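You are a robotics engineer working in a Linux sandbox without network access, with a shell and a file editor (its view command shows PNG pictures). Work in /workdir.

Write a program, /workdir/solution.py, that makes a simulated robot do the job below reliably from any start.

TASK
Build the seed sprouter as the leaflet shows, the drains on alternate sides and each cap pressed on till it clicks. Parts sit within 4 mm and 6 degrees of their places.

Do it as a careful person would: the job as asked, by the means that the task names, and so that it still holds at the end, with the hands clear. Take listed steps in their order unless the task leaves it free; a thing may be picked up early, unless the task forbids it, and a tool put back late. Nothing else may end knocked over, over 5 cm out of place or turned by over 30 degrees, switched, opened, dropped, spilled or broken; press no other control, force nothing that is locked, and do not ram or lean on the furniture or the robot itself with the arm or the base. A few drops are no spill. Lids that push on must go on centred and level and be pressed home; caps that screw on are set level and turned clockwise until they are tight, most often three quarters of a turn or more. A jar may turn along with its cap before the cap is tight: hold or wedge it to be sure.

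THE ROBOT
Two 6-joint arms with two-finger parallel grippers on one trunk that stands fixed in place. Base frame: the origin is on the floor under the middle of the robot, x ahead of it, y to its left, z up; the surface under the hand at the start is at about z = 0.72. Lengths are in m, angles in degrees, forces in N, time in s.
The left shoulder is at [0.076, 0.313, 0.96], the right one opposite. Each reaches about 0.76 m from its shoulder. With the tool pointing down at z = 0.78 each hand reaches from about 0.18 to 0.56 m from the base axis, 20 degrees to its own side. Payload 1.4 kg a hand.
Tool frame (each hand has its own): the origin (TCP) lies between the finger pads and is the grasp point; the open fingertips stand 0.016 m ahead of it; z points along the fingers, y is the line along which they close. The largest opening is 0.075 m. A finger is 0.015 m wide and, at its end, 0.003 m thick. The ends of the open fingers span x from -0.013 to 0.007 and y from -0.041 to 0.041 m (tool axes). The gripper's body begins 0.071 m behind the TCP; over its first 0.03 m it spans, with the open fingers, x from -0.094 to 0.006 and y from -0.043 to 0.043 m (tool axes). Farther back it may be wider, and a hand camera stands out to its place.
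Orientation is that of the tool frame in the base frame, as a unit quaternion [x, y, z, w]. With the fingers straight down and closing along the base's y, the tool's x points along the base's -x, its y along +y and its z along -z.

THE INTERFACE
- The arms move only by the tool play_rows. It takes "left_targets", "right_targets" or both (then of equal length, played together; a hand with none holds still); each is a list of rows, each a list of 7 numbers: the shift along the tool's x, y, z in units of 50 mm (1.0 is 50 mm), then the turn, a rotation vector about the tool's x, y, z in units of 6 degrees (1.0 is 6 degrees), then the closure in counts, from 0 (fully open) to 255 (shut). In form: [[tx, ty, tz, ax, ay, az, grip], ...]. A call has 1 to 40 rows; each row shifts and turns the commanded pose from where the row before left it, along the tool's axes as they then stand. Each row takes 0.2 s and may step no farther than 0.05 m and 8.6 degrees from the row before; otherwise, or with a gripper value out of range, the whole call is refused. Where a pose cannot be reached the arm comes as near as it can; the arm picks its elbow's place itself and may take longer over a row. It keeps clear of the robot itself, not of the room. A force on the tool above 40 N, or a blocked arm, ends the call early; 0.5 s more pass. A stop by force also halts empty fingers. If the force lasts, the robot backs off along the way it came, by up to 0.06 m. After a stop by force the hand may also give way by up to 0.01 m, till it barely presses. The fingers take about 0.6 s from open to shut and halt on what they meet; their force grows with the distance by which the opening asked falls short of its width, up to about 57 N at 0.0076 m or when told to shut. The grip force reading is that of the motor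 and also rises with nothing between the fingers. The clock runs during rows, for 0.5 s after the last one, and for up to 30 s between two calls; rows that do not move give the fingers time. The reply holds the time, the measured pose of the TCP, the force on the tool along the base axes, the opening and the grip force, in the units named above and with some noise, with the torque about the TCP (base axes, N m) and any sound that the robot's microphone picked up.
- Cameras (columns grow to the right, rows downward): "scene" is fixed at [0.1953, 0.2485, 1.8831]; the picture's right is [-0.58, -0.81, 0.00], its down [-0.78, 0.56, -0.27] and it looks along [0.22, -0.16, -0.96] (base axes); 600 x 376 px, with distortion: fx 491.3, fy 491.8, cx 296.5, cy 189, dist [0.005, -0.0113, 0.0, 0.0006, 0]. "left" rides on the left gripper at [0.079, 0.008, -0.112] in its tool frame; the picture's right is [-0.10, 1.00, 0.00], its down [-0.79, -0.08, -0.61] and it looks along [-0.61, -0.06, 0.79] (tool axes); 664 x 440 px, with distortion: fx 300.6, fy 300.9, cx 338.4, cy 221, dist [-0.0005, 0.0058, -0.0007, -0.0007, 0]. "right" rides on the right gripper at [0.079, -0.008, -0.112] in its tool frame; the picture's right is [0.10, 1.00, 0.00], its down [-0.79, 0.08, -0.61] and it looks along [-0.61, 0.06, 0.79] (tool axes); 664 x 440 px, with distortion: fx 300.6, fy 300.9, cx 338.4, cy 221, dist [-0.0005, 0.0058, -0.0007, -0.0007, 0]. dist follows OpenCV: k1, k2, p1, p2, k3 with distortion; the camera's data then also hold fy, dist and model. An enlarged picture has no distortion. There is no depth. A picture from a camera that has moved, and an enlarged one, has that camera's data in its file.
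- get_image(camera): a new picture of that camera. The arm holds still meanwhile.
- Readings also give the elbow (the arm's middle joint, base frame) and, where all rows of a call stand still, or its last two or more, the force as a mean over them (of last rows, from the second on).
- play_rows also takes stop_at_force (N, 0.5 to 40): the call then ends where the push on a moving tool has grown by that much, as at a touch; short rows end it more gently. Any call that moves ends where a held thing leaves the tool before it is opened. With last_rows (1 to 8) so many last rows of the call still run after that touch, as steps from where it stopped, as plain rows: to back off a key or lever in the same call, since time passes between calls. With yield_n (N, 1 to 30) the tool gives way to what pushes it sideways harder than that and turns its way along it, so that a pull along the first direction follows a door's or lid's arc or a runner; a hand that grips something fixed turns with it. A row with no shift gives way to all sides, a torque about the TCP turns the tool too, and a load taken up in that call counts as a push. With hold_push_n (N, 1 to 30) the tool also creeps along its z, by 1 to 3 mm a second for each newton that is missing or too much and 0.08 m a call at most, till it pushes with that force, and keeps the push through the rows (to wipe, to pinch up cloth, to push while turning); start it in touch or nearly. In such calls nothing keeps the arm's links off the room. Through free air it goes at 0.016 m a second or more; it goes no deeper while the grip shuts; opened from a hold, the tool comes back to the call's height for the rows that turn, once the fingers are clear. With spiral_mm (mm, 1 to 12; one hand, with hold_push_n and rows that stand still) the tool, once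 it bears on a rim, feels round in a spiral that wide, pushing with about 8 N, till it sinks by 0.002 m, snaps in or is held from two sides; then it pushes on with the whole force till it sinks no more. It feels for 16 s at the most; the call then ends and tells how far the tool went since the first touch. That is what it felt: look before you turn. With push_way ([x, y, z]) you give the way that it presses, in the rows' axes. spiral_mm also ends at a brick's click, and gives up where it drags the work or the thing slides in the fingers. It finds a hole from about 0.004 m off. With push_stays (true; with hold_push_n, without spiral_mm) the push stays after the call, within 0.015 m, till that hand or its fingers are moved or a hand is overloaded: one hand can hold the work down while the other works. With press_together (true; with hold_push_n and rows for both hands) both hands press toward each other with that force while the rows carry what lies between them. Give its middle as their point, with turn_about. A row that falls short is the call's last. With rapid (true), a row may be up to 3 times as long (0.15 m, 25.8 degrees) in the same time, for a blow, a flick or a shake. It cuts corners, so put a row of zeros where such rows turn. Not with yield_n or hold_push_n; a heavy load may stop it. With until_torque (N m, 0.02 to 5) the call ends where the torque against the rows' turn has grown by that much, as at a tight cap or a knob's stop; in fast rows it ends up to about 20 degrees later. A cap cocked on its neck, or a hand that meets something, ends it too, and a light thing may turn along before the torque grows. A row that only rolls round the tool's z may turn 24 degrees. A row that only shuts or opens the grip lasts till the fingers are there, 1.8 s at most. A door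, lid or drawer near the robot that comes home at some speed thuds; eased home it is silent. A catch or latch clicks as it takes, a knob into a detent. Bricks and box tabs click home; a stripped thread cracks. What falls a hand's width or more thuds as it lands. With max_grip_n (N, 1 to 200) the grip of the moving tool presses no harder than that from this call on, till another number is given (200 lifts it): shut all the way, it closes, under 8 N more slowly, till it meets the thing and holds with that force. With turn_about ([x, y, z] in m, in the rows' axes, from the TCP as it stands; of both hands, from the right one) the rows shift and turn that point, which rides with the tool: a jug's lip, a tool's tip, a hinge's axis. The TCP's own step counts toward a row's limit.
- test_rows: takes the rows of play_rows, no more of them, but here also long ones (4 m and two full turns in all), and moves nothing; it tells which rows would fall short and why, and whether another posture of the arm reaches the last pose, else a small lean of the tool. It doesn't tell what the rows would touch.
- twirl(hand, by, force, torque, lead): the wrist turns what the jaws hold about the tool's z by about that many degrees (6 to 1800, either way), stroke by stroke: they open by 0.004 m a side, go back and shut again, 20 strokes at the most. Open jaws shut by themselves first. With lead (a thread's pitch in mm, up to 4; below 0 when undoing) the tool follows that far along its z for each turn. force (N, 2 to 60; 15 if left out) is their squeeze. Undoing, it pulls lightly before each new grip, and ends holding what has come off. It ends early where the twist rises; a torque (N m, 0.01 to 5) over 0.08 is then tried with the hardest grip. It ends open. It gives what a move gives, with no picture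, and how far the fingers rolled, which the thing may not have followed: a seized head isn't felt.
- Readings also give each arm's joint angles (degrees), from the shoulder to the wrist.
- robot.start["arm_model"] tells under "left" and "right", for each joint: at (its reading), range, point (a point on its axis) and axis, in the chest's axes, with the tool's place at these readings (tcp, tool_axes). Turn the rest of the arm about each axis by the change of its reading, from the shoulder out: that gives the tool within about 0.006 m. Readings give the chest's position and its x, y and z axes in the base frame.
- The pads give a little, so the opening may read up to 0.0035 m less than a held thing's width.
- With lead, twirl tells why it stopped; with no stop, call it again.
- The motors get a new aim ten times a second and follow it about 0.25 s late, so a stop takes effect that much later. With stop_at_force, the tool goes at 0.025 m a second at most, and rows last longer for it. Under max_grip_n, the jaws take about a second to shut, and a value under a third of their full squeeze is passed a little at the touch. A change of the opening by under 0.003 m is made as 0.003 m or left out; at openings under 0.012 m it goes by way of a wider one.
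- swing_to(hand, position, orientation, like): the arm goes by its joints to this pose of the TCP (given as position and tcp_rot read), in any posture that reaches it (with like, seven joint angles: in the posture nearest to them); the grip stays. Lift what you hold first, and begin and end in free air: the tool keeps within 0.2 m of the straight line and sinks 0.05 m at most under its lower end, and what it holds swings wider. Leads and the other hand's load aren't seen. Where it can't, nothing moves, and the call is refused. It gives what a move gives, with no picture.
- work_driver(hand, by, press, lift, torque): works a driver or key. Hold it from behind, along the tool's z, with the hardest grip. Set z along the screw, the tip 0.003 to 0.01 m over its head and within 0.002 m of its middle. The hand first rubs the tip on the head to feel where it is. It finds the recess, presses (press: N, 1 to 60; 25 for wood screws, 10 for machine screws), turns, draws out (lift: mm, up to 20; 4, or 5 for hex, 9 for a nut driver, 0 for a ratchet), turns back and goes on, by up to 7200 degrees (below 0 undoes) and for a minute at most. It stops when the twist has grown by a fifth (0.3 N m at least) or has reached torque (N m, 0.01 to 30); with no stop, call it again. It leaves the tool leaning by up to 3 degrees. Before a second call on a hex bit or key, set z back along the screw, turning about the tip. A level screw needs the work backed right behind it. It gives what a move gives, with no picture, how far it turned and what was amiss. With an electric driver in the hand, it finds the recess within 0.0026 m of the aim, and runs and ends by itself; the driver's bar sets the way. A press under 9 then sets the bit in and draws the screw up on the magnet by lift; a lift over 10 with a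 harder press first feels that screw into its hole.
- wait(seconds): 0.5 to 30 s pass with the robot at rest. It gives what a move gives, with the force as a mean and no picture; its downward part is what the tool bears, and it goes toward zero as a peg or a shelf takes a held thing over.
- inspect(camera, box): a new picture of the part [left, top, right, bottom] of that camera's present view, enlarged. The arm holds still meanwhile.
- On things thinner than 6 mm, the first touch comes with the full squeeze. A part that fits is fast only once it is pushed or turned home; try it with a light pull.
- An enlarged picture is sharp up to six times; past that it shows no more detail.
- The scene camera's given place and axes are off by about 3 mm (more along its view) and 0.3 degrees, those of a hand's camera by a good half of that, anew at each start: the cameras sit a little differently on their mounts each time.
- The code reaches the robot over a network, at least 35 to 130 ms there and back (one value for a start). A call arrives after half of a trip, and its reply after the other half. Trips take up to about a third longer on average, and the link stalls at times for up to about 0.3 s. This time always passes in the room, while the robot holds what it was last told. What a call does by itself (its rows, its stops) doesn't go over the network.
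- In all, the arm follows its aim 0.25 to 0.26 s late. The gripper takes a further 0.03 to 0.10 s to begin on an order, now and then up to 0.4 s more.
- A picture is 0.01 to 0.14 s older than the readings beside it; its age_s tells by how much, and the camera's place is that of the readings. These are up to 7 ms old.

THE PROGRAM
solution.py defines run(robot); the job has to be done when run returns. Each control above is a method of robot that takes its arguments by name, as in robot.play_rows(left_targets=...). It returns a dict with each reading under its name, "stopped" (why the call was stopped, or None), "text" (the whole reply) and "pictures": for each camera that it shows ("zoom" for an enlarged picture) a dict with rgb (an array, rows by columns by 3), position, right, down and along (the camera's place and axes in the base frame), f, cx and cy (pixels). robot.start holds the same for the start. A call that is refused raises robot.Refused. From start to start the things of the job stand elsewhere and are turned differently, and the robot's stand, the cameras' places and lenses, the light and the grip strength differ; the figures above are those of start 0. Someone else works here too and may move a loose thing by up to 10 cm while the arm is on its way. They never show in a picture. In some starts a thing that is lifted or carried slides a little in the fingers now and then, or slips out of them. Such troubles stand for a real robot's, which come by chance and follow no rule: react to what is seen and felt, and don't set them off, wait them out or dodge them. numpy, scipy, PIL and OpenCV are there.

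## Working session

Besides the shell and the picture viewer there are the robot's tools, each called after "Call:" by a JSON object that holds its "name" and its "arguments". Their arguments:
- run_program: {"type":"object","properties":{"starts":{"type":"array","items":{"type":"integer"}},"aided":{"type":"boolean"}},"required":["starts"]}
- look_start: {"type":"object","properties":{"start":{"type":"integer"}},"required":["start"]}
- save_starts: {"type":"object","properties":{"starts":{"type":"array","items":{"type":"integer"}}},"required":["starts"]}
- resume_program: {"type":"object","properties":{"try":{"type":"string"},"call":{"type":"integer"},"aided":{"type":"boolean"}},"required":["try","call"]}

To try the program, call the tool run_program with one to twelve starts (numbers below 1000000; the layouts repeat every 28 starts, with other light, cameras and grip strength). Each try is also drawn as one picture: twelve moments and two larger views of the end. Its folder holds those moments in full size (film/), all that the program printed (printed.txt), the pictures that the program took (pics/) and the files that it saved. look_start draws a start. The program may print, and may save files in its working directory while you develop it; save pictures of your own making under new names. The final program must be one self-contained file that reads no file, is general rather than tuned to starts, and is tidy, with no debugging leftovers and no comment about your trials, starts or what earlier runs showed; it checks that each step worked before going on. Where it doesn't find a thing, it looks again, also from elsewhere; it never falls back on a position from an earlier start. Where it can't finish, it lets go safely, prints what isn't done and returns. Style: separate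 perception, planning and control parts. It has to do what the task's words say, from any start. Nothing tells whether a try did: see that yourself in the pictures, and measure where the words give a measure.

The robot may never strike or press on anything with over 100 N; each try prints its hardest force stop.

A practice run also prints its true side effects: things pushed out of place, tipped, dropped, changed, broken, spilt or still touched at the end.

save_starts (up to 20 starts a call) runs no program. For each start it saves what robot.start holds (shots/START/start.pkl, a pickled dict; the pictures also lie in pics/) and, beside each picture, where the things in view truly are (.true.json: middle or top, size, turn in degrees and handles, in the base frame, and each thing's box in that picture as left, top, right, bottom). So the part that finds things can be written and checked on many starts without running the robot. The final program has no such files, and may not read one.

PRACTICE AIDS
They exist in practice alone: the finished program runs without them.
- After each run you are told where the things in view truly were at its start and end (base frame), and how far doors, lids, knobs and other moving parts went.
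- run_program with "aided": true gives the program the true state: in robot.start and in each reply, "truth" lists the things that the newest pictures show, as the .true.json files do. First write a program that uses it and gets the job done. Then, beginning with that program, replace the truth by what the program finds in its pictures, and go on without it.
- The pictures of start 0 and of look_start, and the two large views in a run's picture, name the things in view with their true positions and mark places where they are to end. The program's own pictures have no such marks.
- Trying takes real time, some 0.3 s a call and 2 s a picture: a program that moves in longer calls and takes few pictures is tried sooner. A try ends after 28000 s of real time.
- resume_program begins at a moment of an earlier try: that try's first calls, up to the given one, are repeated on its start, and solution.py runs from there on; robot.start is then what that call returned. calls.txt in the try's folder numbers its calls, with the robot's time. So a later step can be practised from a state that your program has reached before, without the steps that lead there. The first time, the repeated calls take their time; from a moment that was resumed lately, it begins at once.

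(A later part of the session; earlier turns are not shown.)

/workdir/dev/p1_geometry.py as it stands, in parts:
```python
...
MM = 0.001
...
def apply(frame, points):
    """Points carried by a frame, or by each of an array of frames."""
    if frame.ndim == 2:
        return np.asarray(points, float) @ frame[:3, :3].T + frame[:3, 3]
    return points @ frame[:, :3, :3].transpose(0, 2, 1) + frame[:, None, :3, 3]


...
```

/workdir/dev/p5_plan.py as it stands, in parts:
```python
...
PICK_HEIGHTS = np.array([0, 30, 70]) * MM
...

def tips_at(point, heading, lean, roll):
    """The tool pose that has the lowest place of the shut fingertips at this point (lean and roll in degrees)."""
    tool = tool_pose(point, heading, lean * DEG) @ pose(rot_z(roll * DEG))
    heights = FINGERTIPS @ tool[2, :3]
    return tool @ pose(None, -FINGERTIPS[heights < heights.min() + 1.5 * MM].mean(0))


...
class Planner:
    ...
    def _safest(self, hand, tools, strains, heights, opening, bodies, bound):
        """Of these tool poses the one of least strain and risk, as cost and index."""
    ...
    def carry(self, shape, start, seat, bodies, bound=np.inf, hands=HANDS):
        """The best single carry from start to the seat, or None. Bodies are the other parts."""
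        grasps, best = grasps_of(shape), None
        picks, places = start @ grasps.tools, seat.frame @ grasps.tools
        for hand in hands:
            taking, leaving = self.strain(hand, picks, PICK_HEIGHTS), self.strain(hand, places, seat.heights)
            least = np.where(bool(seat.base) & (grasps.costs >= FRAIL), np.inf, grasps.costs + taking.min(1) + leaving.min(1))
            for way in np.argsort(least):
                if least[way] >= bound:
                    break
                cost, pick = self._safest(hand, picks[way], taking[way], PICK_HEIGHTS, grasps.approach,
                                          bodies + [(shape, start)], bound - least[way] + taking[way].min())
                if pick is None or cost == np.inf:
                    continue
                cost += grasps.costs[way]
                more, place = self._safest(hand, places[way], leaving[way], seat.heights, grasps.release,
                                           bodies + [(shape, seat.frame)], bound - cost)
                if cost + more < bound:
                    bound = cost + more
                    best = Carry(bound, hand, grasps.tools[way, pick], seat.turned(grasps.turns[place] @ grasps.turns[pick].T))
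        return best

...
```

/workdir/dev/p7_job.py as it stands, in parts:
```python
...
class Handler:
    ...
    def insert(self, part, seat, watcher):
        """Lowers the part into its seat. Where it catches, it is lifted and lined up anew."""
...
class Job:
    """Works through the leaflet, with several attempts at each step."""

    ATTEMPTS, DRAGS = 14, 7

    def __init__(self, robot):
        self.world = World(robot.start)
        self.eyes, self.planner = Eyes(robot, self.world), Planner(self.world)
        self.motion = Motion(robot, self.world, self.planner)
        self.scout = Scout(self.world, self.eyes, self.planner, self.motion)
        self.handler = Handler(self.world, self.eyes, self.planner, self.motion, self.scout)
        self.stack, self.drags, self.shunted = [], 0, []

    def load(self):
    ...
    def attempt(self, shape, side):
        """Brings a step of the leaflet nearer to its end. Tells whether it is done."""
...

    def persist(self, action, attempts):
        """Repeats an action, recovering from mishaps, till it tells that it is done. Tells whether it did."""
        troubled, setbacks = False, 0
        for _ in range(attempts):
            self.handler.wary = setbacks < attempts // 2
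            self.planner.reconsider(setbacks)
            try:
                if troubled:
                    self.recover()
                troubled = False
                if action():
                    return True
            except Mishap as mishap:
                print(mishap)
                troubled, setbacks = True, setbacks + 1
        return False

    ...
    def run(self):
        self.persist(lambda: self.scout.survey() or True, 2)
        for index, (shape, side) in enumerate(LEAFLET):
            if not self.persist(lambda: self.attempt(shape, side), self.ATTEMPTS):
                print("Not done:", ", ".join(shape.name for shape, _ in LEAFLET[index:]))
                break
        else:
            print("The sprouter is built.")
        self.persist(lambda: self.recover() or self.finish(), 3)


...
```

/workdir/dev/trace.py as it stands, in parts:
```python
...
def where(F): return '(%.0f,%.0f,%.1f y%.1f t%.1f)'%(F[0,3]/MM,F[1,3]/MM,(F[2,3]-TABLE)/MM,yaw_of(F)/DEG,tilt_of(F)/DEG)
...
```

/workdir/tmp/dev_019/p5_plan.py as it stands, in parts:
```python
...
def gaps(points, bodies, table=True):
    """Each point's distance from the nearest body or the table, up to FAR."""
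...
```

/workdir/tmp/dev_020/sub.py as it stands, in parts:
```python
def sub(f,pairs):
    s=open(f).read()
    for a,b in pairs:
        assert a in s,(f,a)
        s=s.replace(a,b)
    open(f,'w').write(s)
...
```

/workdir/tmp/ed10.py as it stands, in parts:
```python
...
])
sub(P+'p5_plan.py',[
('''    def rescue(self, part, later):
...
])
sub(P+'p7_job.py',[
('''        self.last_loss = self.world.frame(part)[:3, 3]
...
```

```bash
cd /workdir && cat dev/p1_geometry.py
```

```text
"""Builds the seed sprouter: dish, three seed trays, water tray, lid, dividers and caps.

The file has four parts. Geometry holds the parts' and the gripper's measures. Perception finds
the parts in pictures and fits their edges. Planning chooses grasps and paths. Control moves the
arms, checks each step and runs the job.
"""
import copy
import functools
import itertools
import math

import cv2
import numpy as np
from scipy.linalg import block_diag
from scipy.spatial import ConvexHull, cKDTree
from scipy.spatial.transform import Rotation

# ======================================================================================
# Geometry
# ======================================================================================

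MM = 0.001
DEG = math.pi / 180
TABLE = 0.72
FAR = 80 * MM
HANDS = ("left", "right")
UP = np.array([0.0, 0.0, 1.0])


def rot(vector):
    return cv2.Rodrigues(np.array(vector, float))[0]


def rotvec(matrix):
    return Rotation.from_matrix(matrix).as_rotvec()


def rot_z(angle):
    c, s = math.cos(angle), math.sin(angle)
    return np.array([[c, -s, 0.0], [s, c, 0.0], [0.0, 0.0, 1.0]])


def rot_y(angle):
    c, s = math.cos(angle), math.sin(angle)
    return np.array([[c, 0.0, s], [0.0, 1.0, 0.0], [-s, 0.0, c]])


def pose(turn=None, place=(0.0, 0.0, 0.0)):
    result = np.eye(4)
    if turn is not None:
        result[:3, :3] = turn
    result[:3, 3] = place
    return result


def inverse(frame):
    return pose(frame[:3, :3].T, -frame[:3, :3].T @ frame[:3, 3])


def apply(frame, points):
    """Points carried by a frame, or by each of an array of frames."""
    if frame.ndim == 2:
        return np.asarray(points, float) @ frame[:3, :3].T + frame[:3, 3]
    return points @ frame[:, :3, :3].transpose(0, 2, 1) + frame[:, None, :3, 3]


def shifted(frame, shift):
    result = frame.copy()
    result[..., :3, 3] += shift
    return result


def nudged(frame, step):
    """The frame after a step (shift, rotation vector) in base axes about its own origin."""
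    return pose(rot(step[3:]) @ frame[:3, :3], frame[:3, 3] + step[:3])


def step_between(start, end):
    """The step for which nudged(start, step) is end."""
    return np.r_[end[:3, 3] - start[:3, 3], rotvec(end[:3, :3] @ start[:3, :3].T)]


def upright(x, y, z, yaw=0.0):
    return pose(rot_z(yaw), (x, y, z))


def yaw_of(frame):
    return math.atan2(frame[1, 0] - frame[0, 1], frame[0, 0] + frame[1, 1])


def tilt_of(frame):
    return math.acos(min(1.0, max(-1.0, frame[2, 2])))


def toppled(frame):
    return tilt_of(frame) > 45 * DEG


def levelled(frame, z=None):
    return upright(frame[0, 3], frame[1, 3], frame[2, 3] if z is None else z, yaw_of(frame))


def rested(shape, turn, place):
    """The frame of a shape that is turned so, has its middle over the place and its lowest point at that height."""
    middle = turn @ shape.middle
    return pose(turn, np.array(place) - (middle[0], middle[1], (shape.corners @ turn[2]).min()))


def wrap(angle, period=2 * math.pi):
    return (angle + period / 2) % period - period / 2


def length(vector):
    return float(np.linalg.norm(vector))


def skew(v):
    return np.array([[0.0, -v[2], v[1]], [v[2], 0.0, -v[0]], [-v[1], v[0], 0.0]])


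def tool_pose(place, heading, lean=0.0):
    """Fingers down, camera on the side opposite to the heading, tips leaning toward the heading."""
    return pose(rot_z(heading) @ rot_y(-lean) @ np.diag([-1.0, 1.0, -1.0]), place)


def spread(shift, turn):
    """Covariance of a step from its standard deviations (one number or three for each half)."""
    return np.diag(np.r_[np.ones(3) * shift, np.ones(3) * turn] ** 2)


def lever(origin, point):
    """Turns a step of a body, taken about origin, into the same step taken about point."""
    result = np.eye(6)
    result[:3, 3:] = -skew(np.asarray(point) - origin)
    return result


def axes_of(frame):
    """Turns a step in the frame's axes into the same step in base axes."""
    return np.kron(np.eye(2), frame[:3, :3])


class Box:
    def __init__(self, low, high):
        self.low, self.high = np.array(low) * MM, np.array(high) * MM

    def crossing(self, points, ways):
        """Where along the rays they enter and leave the box."""
        ways = np.where(np.abs(ways) < 1e-9, 1e-9, ways)
        a, b = (self.low + 0.2 * MM - points) / ways, (self.high - 0.2 * MM - points) / ways
        return np.minimum(a, b).max(1), np.maximum(a, b).min(1)

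    def distance(self, points):
        over = np.maximum(self.low - points, points - self.high)
        return np.linalg.norm(np.maximum(over, 0), axis=-1) + np.minimum(over.max(-1), 0)


class Cylinder:
    """Upright, with its axis at x = offset."""

    def __init__(self, radius, bottom, top, offset=0.0):
        self.radius, self.bottom, self.top = radius * MM, bottom * MM, top * MM
        self.axis = np.array([offset * MM, 0.0])

    def crossing(self, points, ways):
        p, d = points[:, :2] - self.axis, ways[:, :2]
        a, b = (d * d).sum(1) + 1e-12, (p * d).sum(1)
        square = b * b - a * ((p * p).sum(1) - (self.radius - 0.2 * MM) ** 2)
        root = np.sqrt(np.maximum(square, 0))
        rise = np.where(np.abs(ways[:, 2]) < 1e-9, 1e-9, ways[:, 2])
        u, v = (self.bottom + 0.2 * MM - points[:, 2]) / rise, (self.top - 0.2 * MM - points[:, 2]) / rise
        return np.maximum((-b - root) / a, np.minimum(u, v)), np.minimum((-b + root) / a, np.maximum(u, v))

    def distance(self, points):
        out = np.linalg.norm(points[..., :2] - self.axis, axis=-1) - self.radius
        over = np.maximum(self.bottom - points[..., 2], points[..., 2] - self.top)
        return np.hypot(np.maximum(out, 0), np.maximum(over, 0)) + np.minimum(np.maximum(out, over), 0)


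MAIN, MINOR, RING = 0, 1, 2


class Shape:
    """A part's solids and the edges that show in pictures. Measures in mm, origin under its middle.

    The period is the turn after which the part looks the same again; 0 for a round part.
    """

    def __init__(self, name, colour, size, solids, period=360):
        self.name, self.colour, self.solids = name, colour, solids
        self.period = period * DEG
        self.size = np.array(size) * MM
        self.middle = np.array([0.0, 0.0, self.size[2] / 2])
        self.corners = np.array(list(itertools.product((-0.5, 0.5), (-0.5, 0.5), (0, 1)))) * self.size
        self.points, self.tangents, self.kinds = np.zeros((0, 3)), np.zeros((0, 3)), np.zeros(0, int)
        self.outlines = []

    def add(self, points, tangents, kind):
        self.points = np.vstack([self.points, points * MM])
        self.tangents = np.vstack([self.tangents, tangents])
        self.kinds = np.r_[self.kinds, np.broadcast_to(kind, len(points))]

    def line(self, start, end, count, kind=MAIN):
        start, way = np.array(start, float), np.subtract(end, start)
        share = (np.arange(count)[:, None] + 0.5) / count
        self.add(start + share * way, np.tile(way / length(way), (count, 1)), kind)

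    def rectangle(self, half_x, half_y, z, count, kind=MAIN):
        for sign in (-1, 1):
            self.line((sign * half_x, 2 - half_y, z), (sign * half_x, half_y - 2, z), count, kind)
            self.line((2 - half_x, sign * half_y, z), (half_x - 2, sign * half_y, z), count, kind)

    def circle(self, radius, z, count, kind=MAIN, offset=0.0, within=np.inf):
        angle = np.arange(count) * 2 * math.pi / count
        points = np.c_[offset + radius * np.cos(angle), radius * np.sin(angle), np.full(count, z)]
        keep = np.abs(points[:, :2]).max(1) < within
        self.add(points[keep], np.c_[-np.sin(angle), np.cos(angle), 0 * angle][keep], kind)

    def edges(self, eye):
        """Points, tangents and kinds of the edges, with the round sides' outlines as seen from eye."""
        points, tangents, kinds = [self.points], [self.tangents], [self.kinds]
        for side, count, kind in self.outlines:
            way = eye[:2] - side.axis
            if length(way) > 1.5 * side.radius:
                heights = np.linspace(side.bottom + MM, side.top - MM, count)
                for sign in (-1, 1):
                    angle = math.atan2(way[1], way[0]) + sign * math.acos(side.radius / length(way))
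                    foot = side.axis + side.radius * np.array([math.cos(angle), math.sin(angle)])
                    points.append(np.c_[np.tile(foot, (count, 1)), heights])
                    tangents.append(np.tile(UP, (count, 1)))
                    kinds.append(np.full(count, kind))
        return np.vstack(points), np.vstack(tangents), np.concatenate(kinds)

    def hides(self, points, eye, behind=False):
        """Which points (in the part's frame) the part hides from the eye, or with behind also backs."""
        hidden = np.zeros(len(points), bool)
        for solid in self.solids:
            enter, leave = solid.crossing(points, eye - points)
            hidden |= np.minimum(leave, 1.0) > np.maximum(enter, -10.0 * behind) + 1e-6
        return hidden

    def distance(self, points):
        return np.min([solid.distance(points) for solid in self.solids], axis=0)


OUTER, INNER, FOOT, FLOOR, RIM, DRAIN = 65.0, 62.0, 7.0, 11.0, 42.0, 33.0
HOLDER_SLOTS = (-40, 0, 40)


def walls(bottom, top):
    """Four walls that stop short of the rounded corners."""
    half = OUTER - 1.8
    return [box for low, high in ((-OUTER, -INNER), (INNER, OUTER))
            for box in (Box((low, -half, bottom + 0.5), (high, half, top)), Box((-half, low, bottom + 0.5), (half, high, top)))]


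def add_rim(shape, bottom, top):
    shape.rectangle(OUTER - 0.1, OUTER - 0.1, top - 0.1, 22)
    shape.rectangle(INNER, INNER, top - 0.1, 22)
    shape.rectangle(OUTER - 0.1, OUTER - 0.1, bottom + 0.5, 12, MINOR)
    for x, y in itertools.product((0.9 - OUTER, OUTER - 0.9), repeat=2):
        shape.line((x, y, bottom + 3), (x, y, top - 3), 5, MINOR)


def tray_shape(name, colour, ribs):
    solids = walls(FOOT, RIM) + [Box((-INNER, -INNER, FOOT + 0.5), (INNER, INNER, FLOOR)), Cylinder(5, FLOOR, 22, DRAIN)]
    if ribs:
        solids += [Box((-6, 54, FLOOR), (6, INNER, 32)), Box((-6, -INNER, FLOOR), (6, -54, 32))]
    shape = Shape(name, colour, (130, 130, RIM), solids)
    add_rim(shape, FOOT, RIM)
    shape.circle(3.0, 23.5, 12, MINOR, DRAIN)
    for ring in range(11):
        shape.circle(11.7 + 7.31 * ring, FLOOR + 0.5, 24 + 4 * ring, RING, DRAIN, within=58)
    return shape


def dish_shape():
    shape = Shape("drip dish", "white", (130, 130, 46), walls(0, 46) + [Box((-INNER, -INNER, 0.5), (INNER, INNER, 3))], 90)
    add_rim(shape, 0, 46)
    shape.rectangle(INNER, INNER, 3, 8, MINOR)
    return shape


def lid_shape():
    knob, nipple = Cylinder(16, FLOOR, 29.5), Cylinder(7, 30, 39)
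    shape = Shape("lid", "white", (130, 130, 40), [Box((-OUTER, -OUTER, FOOT + 0.4), (OUTER, OUTER, FLOOR)), knob, nipple], 90)
    shape.rectangle(OUTER - 0.1, OUTER - 0.1, FLOOR - 0.1, 26)
    shape.rectangle(OUTER - 0.1, OUTER - 0.1, FOOT + 0.4, 16, MINOR)
    shape.circle(16, FLOOR, 32, MINOR)
    shape.circle(16, 29.5, 32, MINOR)
    shape.circle(7, 39, 16, MINOR)
    shape.outlines = [(knob, 8, MINOR), (nipple, 4, MINOR)]
    return shape


def cap_shape(name, colour, radius, height, bore):
    side = Cylinder(radius, 0, height - 1.5)
    shape = Shape(name, colour, (2 * radius, 2 * radius, height), [side, Cylinder(radius - 1.5, 0, height)], 0)
    shape.circle(radius, 0, 48)
    shape.circle(radius - 1.5, height, 36)
    shape.circle(bore, 0, 24, MINOR)
    shape.outlines = [(side, 12, MAIN)]
    return shape


def divider_shape():
    shape = Shape("divider", "white", (3, 122, 22), [Box((-1.5, -61, 0.3), (1.5, 61, 21.8))], 180)
    for sign in (-1, 1):
        shape.line((sign * 1.5, -59, 21.8), (sign * 1.5, 59, 21.8), 44)
        shape.line((sign * 1.5, -59, 0.3), (sign * 1.5, 59, 0.3), 28, MINOR)
        for z in (0, 22):
            shape.line((-0.6, sign * 61, z), (0.6, sign * 61, z), 3, MINOR)
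        for x in (-1.5, 1.5):
            shape.line((x, sign * 61, 2), (x, sign * 61, 20), 8, MINOR)
    return shape


def flat_divider_shape():
    """A divider that lies on its face."""
    shape = Shape("fallen divider", "white", (22, 122, 3), [Box((-11, -61, 0), (11, 61, 3))], 180)
    for sign, (z, kind) in itertools.product((-1, 1), ((3, MAIN), (0, MINOR))):
        shape.line((sign * 11, -60, z), (sign * 11, 60, z), 30, kind)
        shape.line((-10, sign * 61, z), (10, sign * 61, z), 12, kind)
    return shape


@functools.lru_cache(maxsize=None)
def holder_shape(slots):
    """The wooden holder with dividers standing in these slots."""
    solids = [Box((-58, -45, 0), (58, 45, 8))]
    solids += [Box((x - 6, y - 6, 8), (x + 6, y + 6, 17)) for x in HOLDER_SLOTS for y in (-36, 36)]
    solids += [Box((x - 1.5, -61, 8.3), (x + 1.5, 61, 29.8)) for x in slots]
    shape = Shape("divider holder", "wood", (116, 122, 30), solids, period=180)
    shape.slots = slots
    shape.rectangle(58, 45, 8, 24)
    shape.rectangle(58, 45, 0, 16, MINOR)
    for x in slots:
        shape.add(DIVIDER.points / MM + (x, 0, 8), DIVIDER.tangents, DIVIDER.kinds)
    return shape


SEED_TRAY = tray_shape("seed tray", "green", ribs=True)
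WATER_TRAY = tray_shape("water tray", "blue", ribs=False)
DISH, LID, DIVIDER, FLAT_DIVIDER = dish_shape(), lid_shape(), divider_shape(), flat_divider_shape()
# A divider's frame in that of the flat one, for either long edge as its top.
ON_EDGE = [pose(rot_y(sign * 90 * DEG), (-sign * 11 * MM, 0, 1.5 * MM)) for sign in (-1, 1)]
SIPHON_CAP, VENT_CAP = cap_shape("siphon cap", "red", 9.5, 20, 5.7), cap_shape("vent cap", "yellow", 14, 16, 7.6)
HOLDERS = [holder_shape(slots) for count in range(4) for slots in itertools.combinations(HOLDER_SLOTS, count)]
TRAYS, CAPS, DIVIDERS = (SEED_TRAY, WATER_TRAY), (SIPHON_CAP, VENT_CAP), (DIVIDER, FLAT_DIVIDER)
TOWER = Shape("finished sprouter", None, (130, 130, 206), [Box((-OUTER, -OUTER, 0), (OUTER, OUTER, 190)), Cylinder(16, 0, 206)])
STAND = Shape("stand", None, (360, 900, 1400), [Box((-100, -440, 785), (168, 440, 862)), Cylinder(45, 0, 1400, -30)])


def kind_of(shape):
    """The shape by which the kit lists a part."""
    return DIVIDER if shape in DIVIDERS else shape


def gaps(points, bodies, table=True):
    """Each point's distance from the nearest body or the table, up to FAR."""
    flat = points.reshape(-1, 3)
    result, low, high = np.minimum(flat[:, 2] - TABLE + FAR * (not table), FAR), flat.min(0), flat.max(0)
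    for shape, frame in bodies:
        corners = apply(frame, shape.corners)
        if np.all(corners.max(0) > low - FAR) and np.all(corners.min(0) < high + FAR):
            local = apply(inverse(frame), flat)
            near = (np.abs(local - shape.middle) < shape.size / 2 + FAR).all(1)
            if near.any():
                result[near] = np.minimum(result[near], shape.distance(local[near]))
    return result.reshape(points.shape[:-1])


# A finger's sections in the tool frame: z, the least and the greatest x, and its thickness (mm).
FINGER = ((16, -4, 6, 3), (0, -13, 6.5, 6), (-30, -33, 7, 17), (-48, -58, 7, 24), (-60, -92, 7, 29), (-71, -94, 7, 29))
# The gripper's body as boxes (mm) with their frames in the tool frame: slide, motor, stalk and camera.
BODY = (((-94, -48, -101), (8, 48, -66), pose()), ((-76, -32, -200), (-12, 32, -101), pose()),
        ((-12, -20, -136), (80, 20, -107), pose()),
        ((-13, -21, -26), (13, 21, 0), pose(rot_y(-37.6 * DEG), (0.079, 0, -0.112))))
WIDEST = 75 * MM
PADS = np.array([0, 0, 8]) * MM
FINGERTIPS = np.array(list(itertools.product((-4, 6), (-3, 3), (16,)))) * MM


def gripper_hulls(opening):
    """The fingers and the body as corner points of convex pieces in the tool frame."""
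    hulls = []
    for sign in (-1, 1):
        for sections in zip(FINGER, FINGER[1:]):
            hulls.append(np.array([(x * MM, sign * (opening / 2 + y * MM), z * MM)
                                   for z, low, high, thick in sections for x in (low, high) for y in (0, thick)]))
    return hulls + [apply(frame, np.array(list(itertools.product(*zip(low, high)))) * MM) for low, high, frame in BODY]


def gripper_body(tool, opening):
    """The gripper as a shape with its frame, so that the other hand can be kept clear of it."""
    frame = pose(rot_y(math.pi), (0, 0, FINGER[0][0] * MM))
    hulls = [apply(inverse(frame), hull) / MM for hull in gripper_hulls(opening)]
    return Shape("gripper", None, (200, 100, 220), [Box(hull.min(0), hull.max(0)) for hull in hulls]), tool @ frame


def skin(corners, spacing, faces):
    """Points on the edges, or on the faces too, of one of the gripper's pieces."""
    block = corners.reshape(2, 2, 2, 3)
    counts = [2 + int(np.linalg.norm(np.diff(block, axis=axis), axis=-1).max() / spacing) for axis in range(3)]
    shares = np.array(list(itertools.product(*(np.linspace(0, 1, count) for count in counts))))
    shares = shares[(shares % 1 == 0).sum(1) >= (1 if faces else 2)]
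    return np.einsum("na,nb,nc,abcd->nd", *(np.c_[1 - share, share] for share in shares.T), block)


@functools.lru_cache(maxsize=None)
def gripper_cloud(opening):
    """Points that cover the gripper in the tool frame, and the room that each needs round it."""
    hulls = gripper_hulls(opening)
    pieces = [(skin(hull, 3.5 * MM if hull[:, 2].min() > -35 * MM else 10 * MM, False), 0.0) for hull in hulls[:-len(BODY)]]
    pieces += [(skin(hull, 18 * MM, True), 3 * MM) for hull in hulls[-len(BODY):]]
    return np.vstack([points for points, _ in pieces]), np.concatenate([np.full(len(points), room) for points, room in pieces])


class Arm:
    """An arm's kinematics. Its joints: swing, shoulder, elbow and wrist pitch, side tilt, and roll.

    The methods take one pose or posture, or arrays of them.
    """

    SHOULDER, UPPER, FORE, WRIST = 0.02, 0.264, 0.2523, 0.0737
    TOOL = np.array([0.044, 0.0, 0.1666])
    LOW = np.array([-100, -85, 20.5, -74, -88, -118]) * DEG
    HIGH = np.array([100, 115, 158, 101.8, 88, 118]) * DEG
    STIFFNESS = np.array([170.0, 400.0, 380.0, 11.0, 13.0, 13.0])

    def __init__(self, hand):
        self.side = 1 if hand == "left" else -1
        self.base = np.array([0.06, 0.3 * self.side, 0.96])

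    def solve(self, tools):
        """The joints for tool poses. Out of reach, the elbow's bend comes out below zero."""
        turn = tools[..., :3, :3]
        wrist = tools[..., :3, 3] - turn @ self.TOOL - self.base
        swing = np.arctan2(wrist[..., 1], wrist[..., 0])
        c, s = np.cos(swing)[..., None], np.sin(swing)[..., None]
        ahead, across = c * turn[..., 0, :] + s * turn[..., 1, :], c * turn[..., 1, :] - s * turn[..., 0, :]
        pitch = np.arctan2(ahead[..., 2], turn[..., 2, 2]) % (2 * math.pi)
        out = np.hypot(wrist[..., 0], wrist[..., 1]) - self.SHOULDER - self.WRIST * np.sin(pitch)
        up = wrist[..., 2] - self.WRIST * np.cos(pitch)
        cosine = (out ** 2 + up ** 2 - self.UPPER ** 2 - self.FORE ** 2) / (2 * self.UPPER * self.FORE)
        elbow = np.arccos(np.clip(cosine, -1, 1))
        shoulder = np.arctan2(out, up) - np.arctan2(self.FORE * np.sin(elbow), self.UPPER + self.FORE * np.cos(elbow))
        return np.stack([swing, shoulder, elbow - np.maximum(cosine - 1, 0), pitch - shoulder - elbow,
                         -np.arcsin(np.clip(across[..., 2], -1, 1)), np.arctan2(across[..., 0], across[..., 1])], -1)

    def slack(self, joints):
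        """How far the joint nearest to its limit is from it."""
        return np.minimum(joints - self.LOW, self.HIGH - joints).min(-1)

    def chain(self, joints):
        """The tool's pose, and a point and the direction of each joint's axis."""
        swing, side, roll = joints[..., 0], joints[..., 4, None], joints[..., 5, None]
        outward = np.stack([np.cos(swing), np.sin(swing), 0 * swing], -1)
        normal = np.cross(UP, outward)
        pitches = np.cumsum(joints[..., 1:4], -1)[..., None]
        links = np.sin(pitches) * outward[..., None, :] + np.cos(pitches) * UP
        points = [self.base + 0 * outward, self.base + self.SHOULDER * outward]
        for index, size in enumerate((self.UPPER, self.FORE, self.WRIST)):
            points.append(points[-1] + size * links[..., index, :])
        hinge = np.cross(normal, links[..., 2, :])
        along = np.cos(side) * links[..., 2, :] - np.sin(side) * normal
        x = np.cos(roll) * hinge + np.sin(roll) * np.cross(along, hinge)
        tools = np.zeros(joints.shape[:-1] + (4, 4))
        tools[..., :3, :3] = np.stack([x, np.cross(along, x), along], -1)
        tools[..., :3, 3] = points[-1] + tools[..., :3, :3] @ self.TOOL
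        tools[..., 3, 3] = 1
        return tools, np.stack(points + points[-1:], -2), np.stack([UP + 0 * outward, normal, normal, normal, hinge, along], -2)

    def jacobian(self, joints):
        """The tool's step for a small turn of each joint."""
        tool, points, axes = self.chain(joints)
        return np.vstack([np.cross(axes, tool[:3, 3] - points).T, axes.T])

    def straining(self, tool, force):
        """The aim that makes the soft joints put this force on what holds the tool at this pose."""
        joints = self.solve(tool)
        return self.chain(joints + force @ self.jacobian(joints)[:3] / self.STIFFNESS)[0]

    def balls(self, joints):
        """Centres of balls of LINK_RADIUS that cover the links from the elbow to the wrist's motors."""
        _, points, axes = self.chain(joints)
        shoulder, elbow, knuckle, wrist = (points[..., index, :] for index in range(1, 5))
        centres = [(shoulder + 2 * elbow) / 3] + [elbow + share * (knuckle - elbow) for share in np.linspace(0, 1, 6)]
        return np.stack(centres + [wrist, wrist - 0.06 * axes[..., 4, :]], -2)


def link_hulls(balls):
    """An arm's links as corner points of convex pieces."""
    ways = 0.8 * LINK_RADIUS * np.vstack([np.eye(3), -np.eye(3)])
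    return [np.vstack([a + ways, b + ways]) for a, b in zip(balls, balls[1:])]


def other_hand(hand):
    return HANDS[1 - HANDS.index(hand)]


LINK_RADIUS = 0.045
ARMS = {hand: Arm(hand) for hand in HANDS}
```

```bash
cd /workdir && cat dev/p4_world.py
```

```text
class Part:
    """One part. Its frame is in the base frame, or in the tool frame while a hand holds it."""

    def __init__(self, shape, frame, states):
        self.shape, self.frame, self.states = shape, frame, states
        self.hand, self.built = None, False
        self.picked_at = frame[:3, 3]


def arm_doubt():
    """The covariance of an arm's joint offsets and of its base's step.

    The wrist's offsets are the large ones. Each comes with a step of the base that makes up for
    it at the fingertips, as long as these point down.
    """
    ways = np.diag(np.r_[np.array([0.3, 0.5, 0.6, 4.0, 1.8, 2.6]) * DEG, np.array([3, 2.5, 3]) * MM, np.array([0.3, 0.5, 0.15]) * DEG])
    ways[6:9, 3:6] = np.array([[15.8, 0, 0], [0, 2.3, -1.5], [-2.6, 0, 0]]) * MM
    ways[0, 4] = 0.5 * DEG
    return ways @ ways.T


class World:
    """A Kalman filter over the parts' poses and over how far the hands and cameras are from their readings.

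    An arm's error is made of offsets of its joints, a step of its base, and a sway of the tool that
    fades and is drawn anew as the arm moves. Each camera sits a little off its given mount.
    """

    SAG = np.r_[0, 0.8 * DEG, np.zeros(6), -2 * MM, 0, -0.8 * DEG, 0]
    SWAY = spread(1.3 * MM, 0.35 * DEG)
    SWAY_FADES = 45 * DEG
    PINCHED = spread((MM, 0.3 * MM, MM), (0.5 * DEG, DEG, 0.5 * DEG))
    FIT_FLAW = spread(0.25 * MM, 0.15 * DEG)
    FIT_TRUST = 0.3

    def __init__(self, start):
        self.doubt = np.zeros((0, 0))
        self.arm_states = {hand: self._grow(block_diag(arm_doubt(), self.SWAY)) for hand in HANDS}
        self.mount_states = {hand: self._grow(spread(1.5 * MM, 0.2 * DEG)) for hand in HANDS}
        self.mount_states["scene"] = self._grow(spread(4 * MM, 0.3 * DEG))
        self.error = np.zeros(len(self.doubt))
        for hand in HANDS:
            self.error[self.arm_states[hand][:12]] = self.SAG
        self.parts, self.read, self.opening, self.force = [], {}, {}, {}
        self.note(start)
        self.lens = {camera: Picture(data, camera) for camera, data in start["pictures"].items()}
        self.given_mount = {camera: inverse(self.read.get(camera, pose())) @ lens.read_pose for camera, lens in self.lens.items()}

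    def _grow(self, doubt):
        self.doubt = block_diag(self.doubt, doubt) if len(self.doubt) else doubt
        return np.arange(len(self.doubt) - len(doubt), len(self.doubt))

    def _remap(self, states, rows, noise):
        """Replaces these states by linear combinations of all states, plus noise."""
        change = np.eye(len(self.doubt))
        change[states] = rows
        self.doubt = change @ self.doubt @ change.T
        self.doubt[np.ix_(states, states)] += noise

    def _rows(self, states, block):
        rows = np.zeros((6, len(self.doubt)))
        rows[:, states] = block
        return rows

    def note(self, reply):
        """Takes in the readings of a reply."""
        for hand in HANDS:
            read = pose(Rotation.from_quat(reply[hand + "_tcp_rot"]).as_matrix(), reply[hand + "_position"])
            moved = length(self.joints(hand) - ARMS[hand].solve(read)) if hand in self.read else 0.0
            if moved > 0.3 * DEG:
                kept, sway = math.exp(-moved / self.SWAY_FADES), self.arm_states[hand][12:]
                self.error[sway] *= kept
                self._remap(sway, self._rows(sway, kept * np.eye(6)), (1 - kept ** 2) * self.SWAY)
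            self.read[hand], self.opening[hand] = read, reply[hand + "_opening"]
            self.force[hand] = np.array(reply[hand + "_force"])

    def joints(self, hand):
        return ARMS[hand].solve(self.read[hand])

    def _arm_error(self, hand):
        """The joints' offsets, and the frames that act before and after the arm's model."""
        offsets, footing, sway = self.error[self.arm_states[hand]].reshape(3, 6)
        base = pose(None, ARMS[hand].base)
        return offsets, nudged(base, footing) @ inverse(base), nudged(pose(), sway)

    def tools_at(self, hand, joints):
        """Where the tool truly is at these readings of the joints."""
        offsets, before, after = self._arm_error(hand)
        return before @ ARMS[hand].chain(joints + offsets)[0] @ after

    def links_at(self, hand, joints):
        """Where the balls that cover the links truly are at these readings of the joints."""
        offsets, before, _ = self._arm_error(hand)
        return apply(before, ARMS[hand].balls(joints + offsets))

    def joints_for(self, hand, tools):
        """The readings of the joints at which the tool is truly at these poses."""
        offsets, before, after = self._arm_error(hand)
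        return ARMS[hand].solve(inverse(before) @ tools @ inverse(after)) - offsets

    def reading_for(self, hand, tool):
        """The reading of the tool's pose at which it is truly at this one."""
        return ARMS[hand].chain(self.joints_for(hand, tool))[0]

    def tool(self, hand):
        return self.tools_at(hand, self.joints(hand))

    def mount(self, camera):
        return nudged(self.given_mount[camera], self.error[self.mount_states[camera]])

    def _carrier(self, camera):
        return self.tool(camera) if camera in HANDS else pose()

    def camera_pose(self, camera):
        return self._carrier(camera) @ self.mount(camera)

    def frame(self, part):
        return self.tool(part.hand) @ part.frame if part.hand else part.frame

    def bodies(self, without=()):
        return [(part.shape, self.frame(part)) for part in self.parts if part not in without]

    def loose(self, shape=None):
        return [part for part in self.parts if not part.built and not part.hand and shape in (None, part.shape)]

    def held(self, hand):
        return next((part for part in self.parts if part.hand == hand), None)

    def summit(self):
        """The stack's top layer, or None before it is begun."""
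        layers = [part for part in self.parts if part.built and part.shape in (DISH, LID, *TRAYS)]
        return max(layers, key=lambda part: part.frame[2, 3], default=None)

    def levels(self):
        """The heights at which a fallen part may rest: the table, and the floors and rims of loose parts and of the stack."""
        feet = [TABLE] + [part.frame[2, 3] for part in [self.summit()] if part]
        return [TABLE] + [foot + height * MM for foot in feet for height in (FLOOR, RIM)]

    def slots(self):
        """The frames at which a divider may stand: in the holder's empty slots, and in the top seed tray."""
        frames = [part.frame @ upright(slot * MM, 0, 8 * MM) for part in self.loose() if part.shape in HOLDERS
                  for slot in HOLDER_SLOTS if slot not in part.shape.slots]
        return frames + [part.frame @ upright(0, 0, FLOOR * MM) for part in [self.summit()] if part and part.shape is SEED_TRAY]

    def mask(self, picture, tools=None):
        """Marks what the arms hide in the picture, where they are or with their tools at the given poses."""
        for hand in HANDS:
            tool = (tools or {}).get(hand, self.tool(hand))
            picture.hide([apply(tool, hull) for hull in gripper_hulls(self.opening[hand])],
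                         (1.5 if hand == picture.camera else 2) * MM)
            if hand != picture.camera:
                picture.hide(link_hulls(self.links_at(hand, self.joints_for(hand, tool))), 10 * MM)
        return picture

    def view(self, camera):
        """What the camera should show now."""
        return self.mask(self.lens[camera].moved(self.camera_pose(camera)))

    def adopt(self, camera, data):
        """Makes a picture of a camera's reply."""
        picture = Picture(data, camera)
        if camera in HANDS:
            self.read[camera] = picture.read_pose @ inverse(self.given_mount[camera])
        picture.pose = self.camera_pose(camera)
        return self.mask(picture)

    def _tool_rows(self, hand, point):
        """How the states move a point that rides on a hand."""
        arm, tool = ARMS[hand], self.tool(hand)
        by_joints = arm.jacobian(self.joints(hand) + self._arm_error(hand)[0])
        at_tool = np.hstack([by_joints, lever(arm.base, tool[:3, 3]), axes_of(tool)])
        return self._rows(self.arm_states[hand], lever(tool[:3, 3], point) @ at_tool)

    def _camera_rows(self, camera, point):
        """How the states move a point that rides on a camera."""
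        rows = self._rows(self.mount_states[camera], lever(self.camera_pose(camera)[:3, 3], point) @ axes_of(self._carrier(camera)))
        return rows + self._tool_rows(camera, point) if camera in HANDS else rows

    def _part_rows(self, part):
        if not part.hand:
            return self._rows(part.states, np.eye(6))
        return self._rows(part.states, axes_of(self.tool(part.hand))) + self._tool_rows(part.hand, self.frame(part)[:3, 3])

    def _seen_rows(self, camera, part):
        return self._part_rows(part) - self._camera_rows(camera, self.frame(part)[:3, 3])

    def camera_doubt(self, camera, point):
        rows = self._camera_rows(camera, point)
        return rows @ self.doubt @ rows.T

    def seen_doubt(self, camera, part, slack=None):
        """The covariance of the part's pose as this camera sees it, were it loosened by the slack."""
        rows = self._seen_rows(camera, part)
        doubt = rows @ self.doubt @ rows.T + self.FIT_FLAW
        return doubt if slack is None else doubt + rows[:, part.states] @ slack @ rows[:, part.states].T

    def vagueness(self, camera, part):
        """How far, in the least known direction, the part may be from where this camera expects it."""
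        return math.sqrt(np.linalg.eigvalsh(self.seen_doubt(camera, part)[:3, :3])[-1])

    def absorb(self, picture, part, fit):
        """Corrects all states by a fit of this part in this picture, in two rounds since the first step may be long."""
        total = np.zeros(len(self.doubt))
        for _ in range(2):
            moved = self.camera_pose(picture.camera) @ inverse(picture.pose)
            rows, turn = self._seen_rows(picture.camera, part), axes_of(moved)
            information = self.FIT_TRUST * turn @ fit.information @ turn.T
            pull = self.FIT_TRUST * turn @ fit.pull + information @ (step_between(self.frame(part), moved @ fit.guess) + rows @ total)
            gain = self.doubt @ rows.T @ np.linalg.inv(np.eye(6) + information @ self.seen_doubt(picture.camera, part))
            change, total = gain @ pull - total, gain @ pull
            self.error += change[:len(self.error)]
            for other in self.parts:
                other.frame = nudged(other.frame, change[other.states])
        self.doubt -= gain @ information @ rows @ self.doubt
        self.doubt = (self.doubt + self.doubt.T) / 2
        picture.pose = self.camera_pose(picture.camera)

    def add(self, shape, frame, doubt):
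        self.parts.append(Part(shape, frame, self._grow(doubt)))
        return self.parts[-1]

    def loosen(self, part, doubt):
        """The part may have moved by this much."""
        self.doubt[np.ix_(part.states, part.states)] += doubt

    def reset(self, part, frame, doubt):
        """Forgets what was known of the part's pose."""
        part.frame = frame
        self._remap(part.states, 0.0, doubt)

    def hand_over(self, part, hand):
        """From now on the part rides on this hand, or with None stands in the room, where it is now."""
        frame, rows = self.frame(part), self._part_rows(part)
        if hand:
            part.picked_at = frame[:3, 3]
            rows = axes_of(self.tool(hand)).T @ (rows - self._tool_rows(hand, frame[:3, 3]))
            frame = inverse(self.tool(hand)) @ frame
        part.hand, part.frame = hand, frame
        self._remap(part.states, rows, 0.0)

    def pinch(self, part, hand, grasp):
        """The hand has shut on the part near this grasp, and so has centred it and laid it flat to the pads."""
        self.hand_over(part, hand)
        ideal = inverse(grasp)
        spin = np.outer(ideal[:3, 2], ideal[:3, 2]) * (part.shape is LID)
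        to_part = lever(PADS, ideal[:3, 3])
        kept = to_part @ block_diag(np.diag([1.0, 0.0, 1.0]), np.diag([0.0, 1.0, 0.0]) + spin) @ np.linalg.inv(to_part)
        part.frame = nudged(ideal, kept @ step_between(ideal, part.frame))
        noise = self.PINCHED + block_diag(np.zeros((3, 3)), spin * (2 * DEG) ** 2)
        self._remap(part.states, self._rows(part.states, kept), to_part @ noise @ to_part.T)


def slide(part, scale=1.0):
    """How far a held part may have slid between the pads."""
    to_part = lever(PADS, part.frame[:3, 3])
    return to_part @ spread((3 * MM, 0.3 * MM, 3 * MM), (0.4 * DEG, 5 * DEG, 0.4 * DEG)) @ to_part.T * scale ** 2


def on_table(shape, shift, turn):
    """The doubt about a part that stands level, if it may be shifted and turned by this much."""
    return spread((shift, shift, 0.15 * MM), (0.1 * DEG, 0.1 * DEG, turn if shape.period else 0.1 * DEG))


def nudge(part):
    """How far a part may have been pushed, or if it is held, have slid."""
    if part.hand:
        return slide(part)
    return spread(3 * MM, 2 * DEG) if tilt_of(part.frame) > 3 * DEG else on_table(part.shape, 3 * MM, 2 * DEG)


def shown_share(picture, shape, frame, others=()):
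    """The share of the part's main edges, of those facing the camera, that the picture should show."""
    eye = apply(inverse(frame), picture.eye)
    points, _, kinds = shape.edges(eye)
    facing = (kinds[~shape.hides(points, eye)] == MAIN).sum()
    return (visible_edges(picture, shape, frame, others)[2] == MAIN).sum() / max(facing, 1)


class Eyes:
    """Takes pictures, finds parts in them and keeps the world up to date."""

    FEWEST, FEWEST_TO_MOVE = 16, 36
    SURE = 0.62
    ASKEW = spread(3 * MM, (4 * DEG, 4 * DEG, DEG))

    def __init__(self, robot, world):
        self.robot, self.world = robot, world

    def picture(self, camera):
        return self.world.adopt(camera, self.robot.get_image(camera=camera)["pictures"][camera])

    def close_up(self, camera, points, margin):
        """An enlarged picture round these points, as far as they are in view."""
        view = self.world.view(camera)
        size = np.array([view.width, view.height], float)
        pixels = view.project(points)
        pad = margin * view.focal[0] / length(points.mean(0) - view.eye)
        low, high = np.clip(pixels.min(0) - pad, 0, size), np.clip(pixels.max(0) + pad, 0, size)
        half = size / 2 * np.clip(((high - low) / size).max(), 1 / 6, 1)
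        if half[0] > 0.45 * size[0]:
            return self.picture(camera)
        middle = np.clip((low + high) / 2, half, size - half)
        box = [int(round(value)) for value in np.r_[middle - half, middle + half]]
        return self.world.adopt(camera, self.robot.inspect(camera=camera, box=box)["pictures"]["zoom"])

    def fit(self, picture, part, slack=None, least=0.5):
        """Fits a known part. Tells whether it was there, or None if the picture leaves that open.

        Slack is how far the part may have been displaced; it counts only if the picture speaks for it.
        With less than the least share of its main edges found, the part is not there.
        """
        world = self.world
        frame, others = world.frame(part), world.bodies(without=[part])
        fit = fit_widely(picture, part.shape, frame, 2 * world.seen_doubt(picture.camera, part), others)
        fewest = self.FEWEST if part.shape in CAPS else self.FEWEST_TO_MOVE
        if slack is not None and fit.seen >= fewest and fit.score < 0.9:
            slack = slack + lengthwise(part.shape, part.frame)
            wider = fit_widely(picture, part.shape, frame, 2 * world.seen_doubt(picture.camera, part, slack), others)
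            if wider.seen >= fewest and wider.main >= self.SURE and wider.score > fit.score + 0.08:
                world.loosen(part, slack)
                fit = wider
        if fit.seen >= self.FEWEST and fit.main >= self.SURE:
            world.absorb(picture, part, fit)
            return True
        barred = part.shape in CAPS and not part.hand and shown_share(picture, part.shape, frame, others) < 0.6
        return None if fit.seen < fewest or fit.main >= least or barred else False

    def look(self, camera, part, slack=None, least=0.5):
        """Measures the part in an enlarged picture. Tells what fit tells."""
        world = self.world
        points, _, kinds = visible_edges(world.view(camera), part.shape, world.frame(part), world.bodies(without=[part]))
        if (kinds == MAIN).sum() < self.FEWEST:
            return None
        sway = np.sqrt(np.diag(world.seen_doubt(camera, part, slack))[:3]).max()
        return self.fit(self.close_up(camera, points, 5 * MM + 2.5 * sway), part, slack, least)

    def compare(self, camera, part, base):
        """Measures a held part and the base under it in one picture, the better shown first. Tells what fit tells of each."""
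        world, slacks = self.world, {part: slide(part), base: nudge(base)}
        picture = self.close_up(camera, np.vstack([apply(world.frame(each), each.shape.corners) for each in slacks]), 8 * MM)
        order = sorted(slacks, key=lambda each: -shown_share(picture, each.shape, world.frame(each), world.bodies(without=[each])))
        found = {each: self.fit(picture, each, slacks[each]) for each in order}
        return found[part], found[base]

    def follow(self, camera, top):
        """Seeks the stack's top part round its last place, and moves all built parts with it. Tells whether it was found."""
        world, picture = self.world, self.picture(camera)
        stack = [part for part in world.parts if part.built or part is top]
        height = FLOOR * MM if top.shape is LID else top.shape.size[2]
        for _, frame in TopView(picture, top.frame[2, 3] + height).rectangles(64 * MM, 64 * MM, 8):
            turn = wrap(yaw_of(frame) - yaw_of(top.frame), 90 * DEG)
            guess = upright(*frame[:2, 3], top.frame[2, 3], yaw_of(top.frame) + turn)
            fit = fit_edges(picture, top.shape, guess, spread(5 * MM, (DEG, DEG, 3 * DEG)), world.bodies(without=stack))
            if length((guess - top.frame)[:3, 3]) < 0.14 and fit.seen >= 60 and fit.main > 0.75 and fit.minor > 0.45:
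                change = levelled(fit.frame, 0.0) @ inverse(levelled(top.frame, 0.0))
                for part in stack:
                    part.frame = change @ part.frame
                    world.loosen(part, nudge(part))
                return True
        return False

    def in_view(self, camera, part):
        """Whether the camera should see enough of a standing part to tell if it is there."""
        return self._well_shown(self.world.view(camera), part.shape, part.frame, [part], 0.4)

    def scan(self, camera, wanted, fallen=False):
        """Looks over all that the camera shows for the wanted shapes. Adds the parts that it finds, and gives their shapes.

        Known parts come first, since they tell where the camera truly is. Fallen parts may lie any
        way round, and on other parts.
        """
        world, view, found = self.world, self.world.view(camera), []
        known = [part for part in world.parts if part.shape not in CAPS and self._well_shown(view, part.shape, world.frame(part), [part])]
        for part in sorted(known, key=lambda part: length(world.frame(part)[:3, 3] - view.eye))[:2]:
            self.look(camera, part)
        picture, levels = self.picture(camera), world.levels() if fallen else [TABLE]
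        masks, shapes = colour_masks(picture), {FLAT_DIVIDER if shape is DIVIDER else shape for shape in wanted}
        sightings = [Sighting(DIVIDER, picture.project(slot[:3, 3]), slot[2, 3], 0.0, yaw_of(slot)) for slot in world.slots()]
        if FLAT_DIVIDER in shapes:
            sightings += streak_sightings(picture, masks, [part.frame for part in world.loose() + [world.summit()] if part and part.shape in TRAYS])
        for sighting in sightings + rectangle_sightings(picture, masks, shapes, levels) + cap_sightings(picture, masks, shapes, levels):
            shape = kind_of(sighting.shape)
            if found.count(shape) < wanted.count(shape) and self._confirm(picture, sighting, fallen):
                found.append(shape)
        return found

    def _well_shown(self, picture, shape, frame, without=(), share=0.62):
        way = frame[:3, 3] - picture.eye
        return -way[2] > 0.42 * length(way) and shown_share(picture, shape, frame, self.world.bodies(without)) > share

    def _confirm(self, picture, sighting, fallen):
        """Checks a sighting, first in its own picture and then in an enlarged one, and adds the part."""
        world, shape, others = self.world, sighting.shape, self.world.bodies()
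        picture.pose = world.camera_pose(picture.camera)
        guesses = [sighting.frame(picture)] + [sighting.frame(picture, turn) for turn in mishap_turns(shape) if fallen]
        place = guesses[0][:3, 3]
        unsure, ray = world.camera_doubt(picture.camera, place), (place - picture.eye) / (place - picture.eye)[2]
        if self._taken(shape, guesses[0], math.sqrt(unsure[0, 0] + unsure[1, 1])) or not self._well_shown(picture, shape, guesses[0]):
            return False
        doubt = 2 * block_diag(np.outer(ray, ray) * (unsure[2, 2] + (sighting.level > TABLE) * (1.5 * MM) ** 2), unsure[3:5, 3:5], 0.0)
        doubt += spread((4 * MM, 4 * MM, 0.5 * MM), (0.2 * DEG, 0.2 * DEG, 3 * DEG))
        if shape not in CAPS:
            rough = self._best_fit(picture, shape, guesses, doubt, fallen)
            if not rough or rough.main < 0.45 + 0.15 * fallen:
                return False
            doubt += (tilt_of(rough.frame) > 2 * DEG) * self.ASKEW
            guesses, doubt = [rough.frame], np.linalg.inv(0.03 * rough.information + np.linalg.inv(doubt))
        close = self.close_up(picture.camera, apply(guesses[0], shape.corners), 10 * MM)
        fit = self._best_fit(close, shape, guesses, doubt, fallen)
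        if fit and shape in TRAYS:
            fit = fit_drain(close, shape, fit.frame, others)
        if not fit or not convincing(close, shape, fit, others, fallen):
            return False
        if fallen and (fit.frame[2, 3] > TABLE + 4 * MM or tilt_of(fit.frame) > 3 * DEG):
            part = world.add(shape, fit.frame, spread((60 * MM, 60 * MM, 4 * MM), (4 * DEG, 4 * DEG, 20 * DEG)))
        else:
            part = world.add(shape, levelled(fit.frame, TABLE), on_table(shape, 60 * MM, 20 * DEG))
        world.absorb(close, part, fit)
        return True

    def _best_fit(self, picture, shape, guesses, doubt, fallen):
        """The best fit from these guesses that leaves the part in a possible place, or None. Later guesses have to fit clearly better."""
        best, bound = None, 0.0
        for index, guess in enumerate(guesses):
            if bound < 0.93 and (not fallen or self._rests(shape, guess, 8 * MM)):
                wide = doubt + bool(index) * (spread(MM, (0, 0, 10 * DEG)) if shape in CAPS else self.ASKEW)
                fit = fit_widely(picture, shape, guess, wide, self.world.bodies()) if shape in DIVIDERS \
                    else fit_edges(picture, shape, guess, wide, self.world.bodies())
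                score = fit.score + 0.07 * (not index)
                if score > bound and not self._taken(shape, fit.frame) and (not fallen or self._rests(shape, fit.frame, 3 * MM)):
                    best, bound = fit, score
        return best

    def _taken(self, shape, frame, doubt=0.0):
        """Whether a known part of the same kind or size is at this place."""
        for other, other_frame in self.world.bodies():
            apart = apply(other_frame, other.middle) - apply(frame, shape.middle)
            alike = other is shape or min(other.size[:2].min(), shape.size[:2].min()) > 100 * MM
            if alike and abs(apart[2]) < max(0.3 * (shape.size[2] + other.size[2]), 8 * MM) \
                    and length(apart[:2]) < 0.3 * (shape.size[0] + other.size[0]) + (2 * doubt if other is shape else 0):
                return True
        return False

    def _rests(self, shape, frame, leeway):
        """Whether a part could rest there, give or take the leeway: something bears it, and it goes through nothing."""
        if shape is DIVIDER:
            return tilt_of(frame) < 16 * DEG
        bodies = self.world.bodies()
        heights = np.linspace(leeway + 2 * MM, -leeway - 2 * MM - shape.points[:, 2].min(), 8)
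        touches = gaps(apply(frame, shape.points) + heights[:, None, None] * UP, bodies) < 1.5 * MM
        core = shape.middle + (shape.points - shape.middle) * np.clip(1 - 4 * leeway / shape.size, 0.3, 1)
        return (touches.any(0) & ~touches[0]).any() and gaps(apply(frame, core) + leeway * UP, bodies).min() > 0
```

```bash
cd /workdir && cp -r dev tmp/dev_021 && cat > tmp/ed11.py <<'E'
import sys; sys.path.insert(0,'dev')
from sub import *
sub('p4_world.py',[('''        """Takes in the readings of a reply."""
''','''        """Takes in the readings of a reply."""
        self.time = reply["time_s"]
''')])
sub('p5_plan.py',[('''def tips_at(point, heading, lean, roll):''','''def catches(tools, opening, bodies):
    """Whether, at each of these poses, one of the bodies lies between the fingers."""
    jaws = np.array([(0, y, z * MM) for y in np.arange(-opening / 2, opening / 2, 2 * MM) for z in (0, 8, 15)])
    return gaps(apply(tools, jaws), bodies, table=False).min(-1) < 0


def tips_at(point, heading, lean, roll):'''),
('''                cost, pick = self._safest(hand, picks[way], taking[way], PICK_HEIGHTS, grasps.approach,
                                          bodies + [(shape, start)], bound - least[way] + taking[way].min())''',
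'''                cost, pick = self._safest(hand, picks[way], np.where(catches(picks[way], grasps.approach, bodies), np.inf, taking[way]),
                                          PICK_HEIGHTS, grasps.approach, bodies + [(shape, start)], bound - least[way] + taking[way].min())''')])
sub('p7_job.py',[('''    ATTEMPTS, DRAGS = 14, 7
''','''    ATTEMPTS, DRAGS = 14, 7
    PATIENCE = 2700.0
'''),
('''    def persist(self, action, attempts):
        """Repeats an action, recovering from mishaps, till it tells that it is done. Tells whether it did."""
        troubled, setbacks = False, 0
        for _ in range(attempts):
''','''    def persist(self, action, attempts, until=np.inf):
        """Repeats an action, recovering from mishaps, till it tells that it is done or the time is up. Tells whether it did."""
        troubled, setbacks = False, 0
        for _ in range(attempts):
            if self.world.time > until:
                break
'''),
('self.attempt(shape, side), self.ATTEMPTS):','self.attempt(shape, side), self.ATTEMPTS, self.PATIENCE):')])
E
cat dev/sub.py; python3 tmp/ed11.py && ./build.sh && cd dev && timeout 550 python3 t4.py 0 3 5 8 2>&1 | tail -70
```

```text
def sub(f,pairs):
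    s=open(f).read()
    for a,b in pairs:
        assert a in s,(f,a)
        s=s.replace(a,b)
    open(f,'w').write(s)
def between(f,a,b,new):
    s=open(f).read(); i=s.index(a); j=s.index(b,i+1) if b else len(s)
    open(f,'w').write(s[:i]+new+s[j:])Traceback (most recent call last):
  File "/workdir/tmp/ed11.py", line 3, in <module>
    sub('p4_world.py',[('''        """Takes in the readings of a reply."""
    ~~~^^^^^^^^^^^^^^^^^^^^^^^^^^^^^^^^^^^^^^^^^^^^^^^^^^^^^^^^^^^^^^^^^^^
    ''','''        """Takes in the readings of a reply."""
    ^^^^^^^^^^^^^^^^^^^^^^^^^^^^^^^^^^^^^^^^^^^^^^^^^^^^^^
            self.time = reply["time_s"]
            ^^^^^^^^^^^^^^^^^^^^^^^^^^^
    ''')])
    ^^^^^^
  File "/workdir/dev/sub.py", line 2, in sub
    s=open(f).read()
      ~~~~^^^
FileNotFoundError: [Errno 2] No such file or directory: 'p4_world.py'
```

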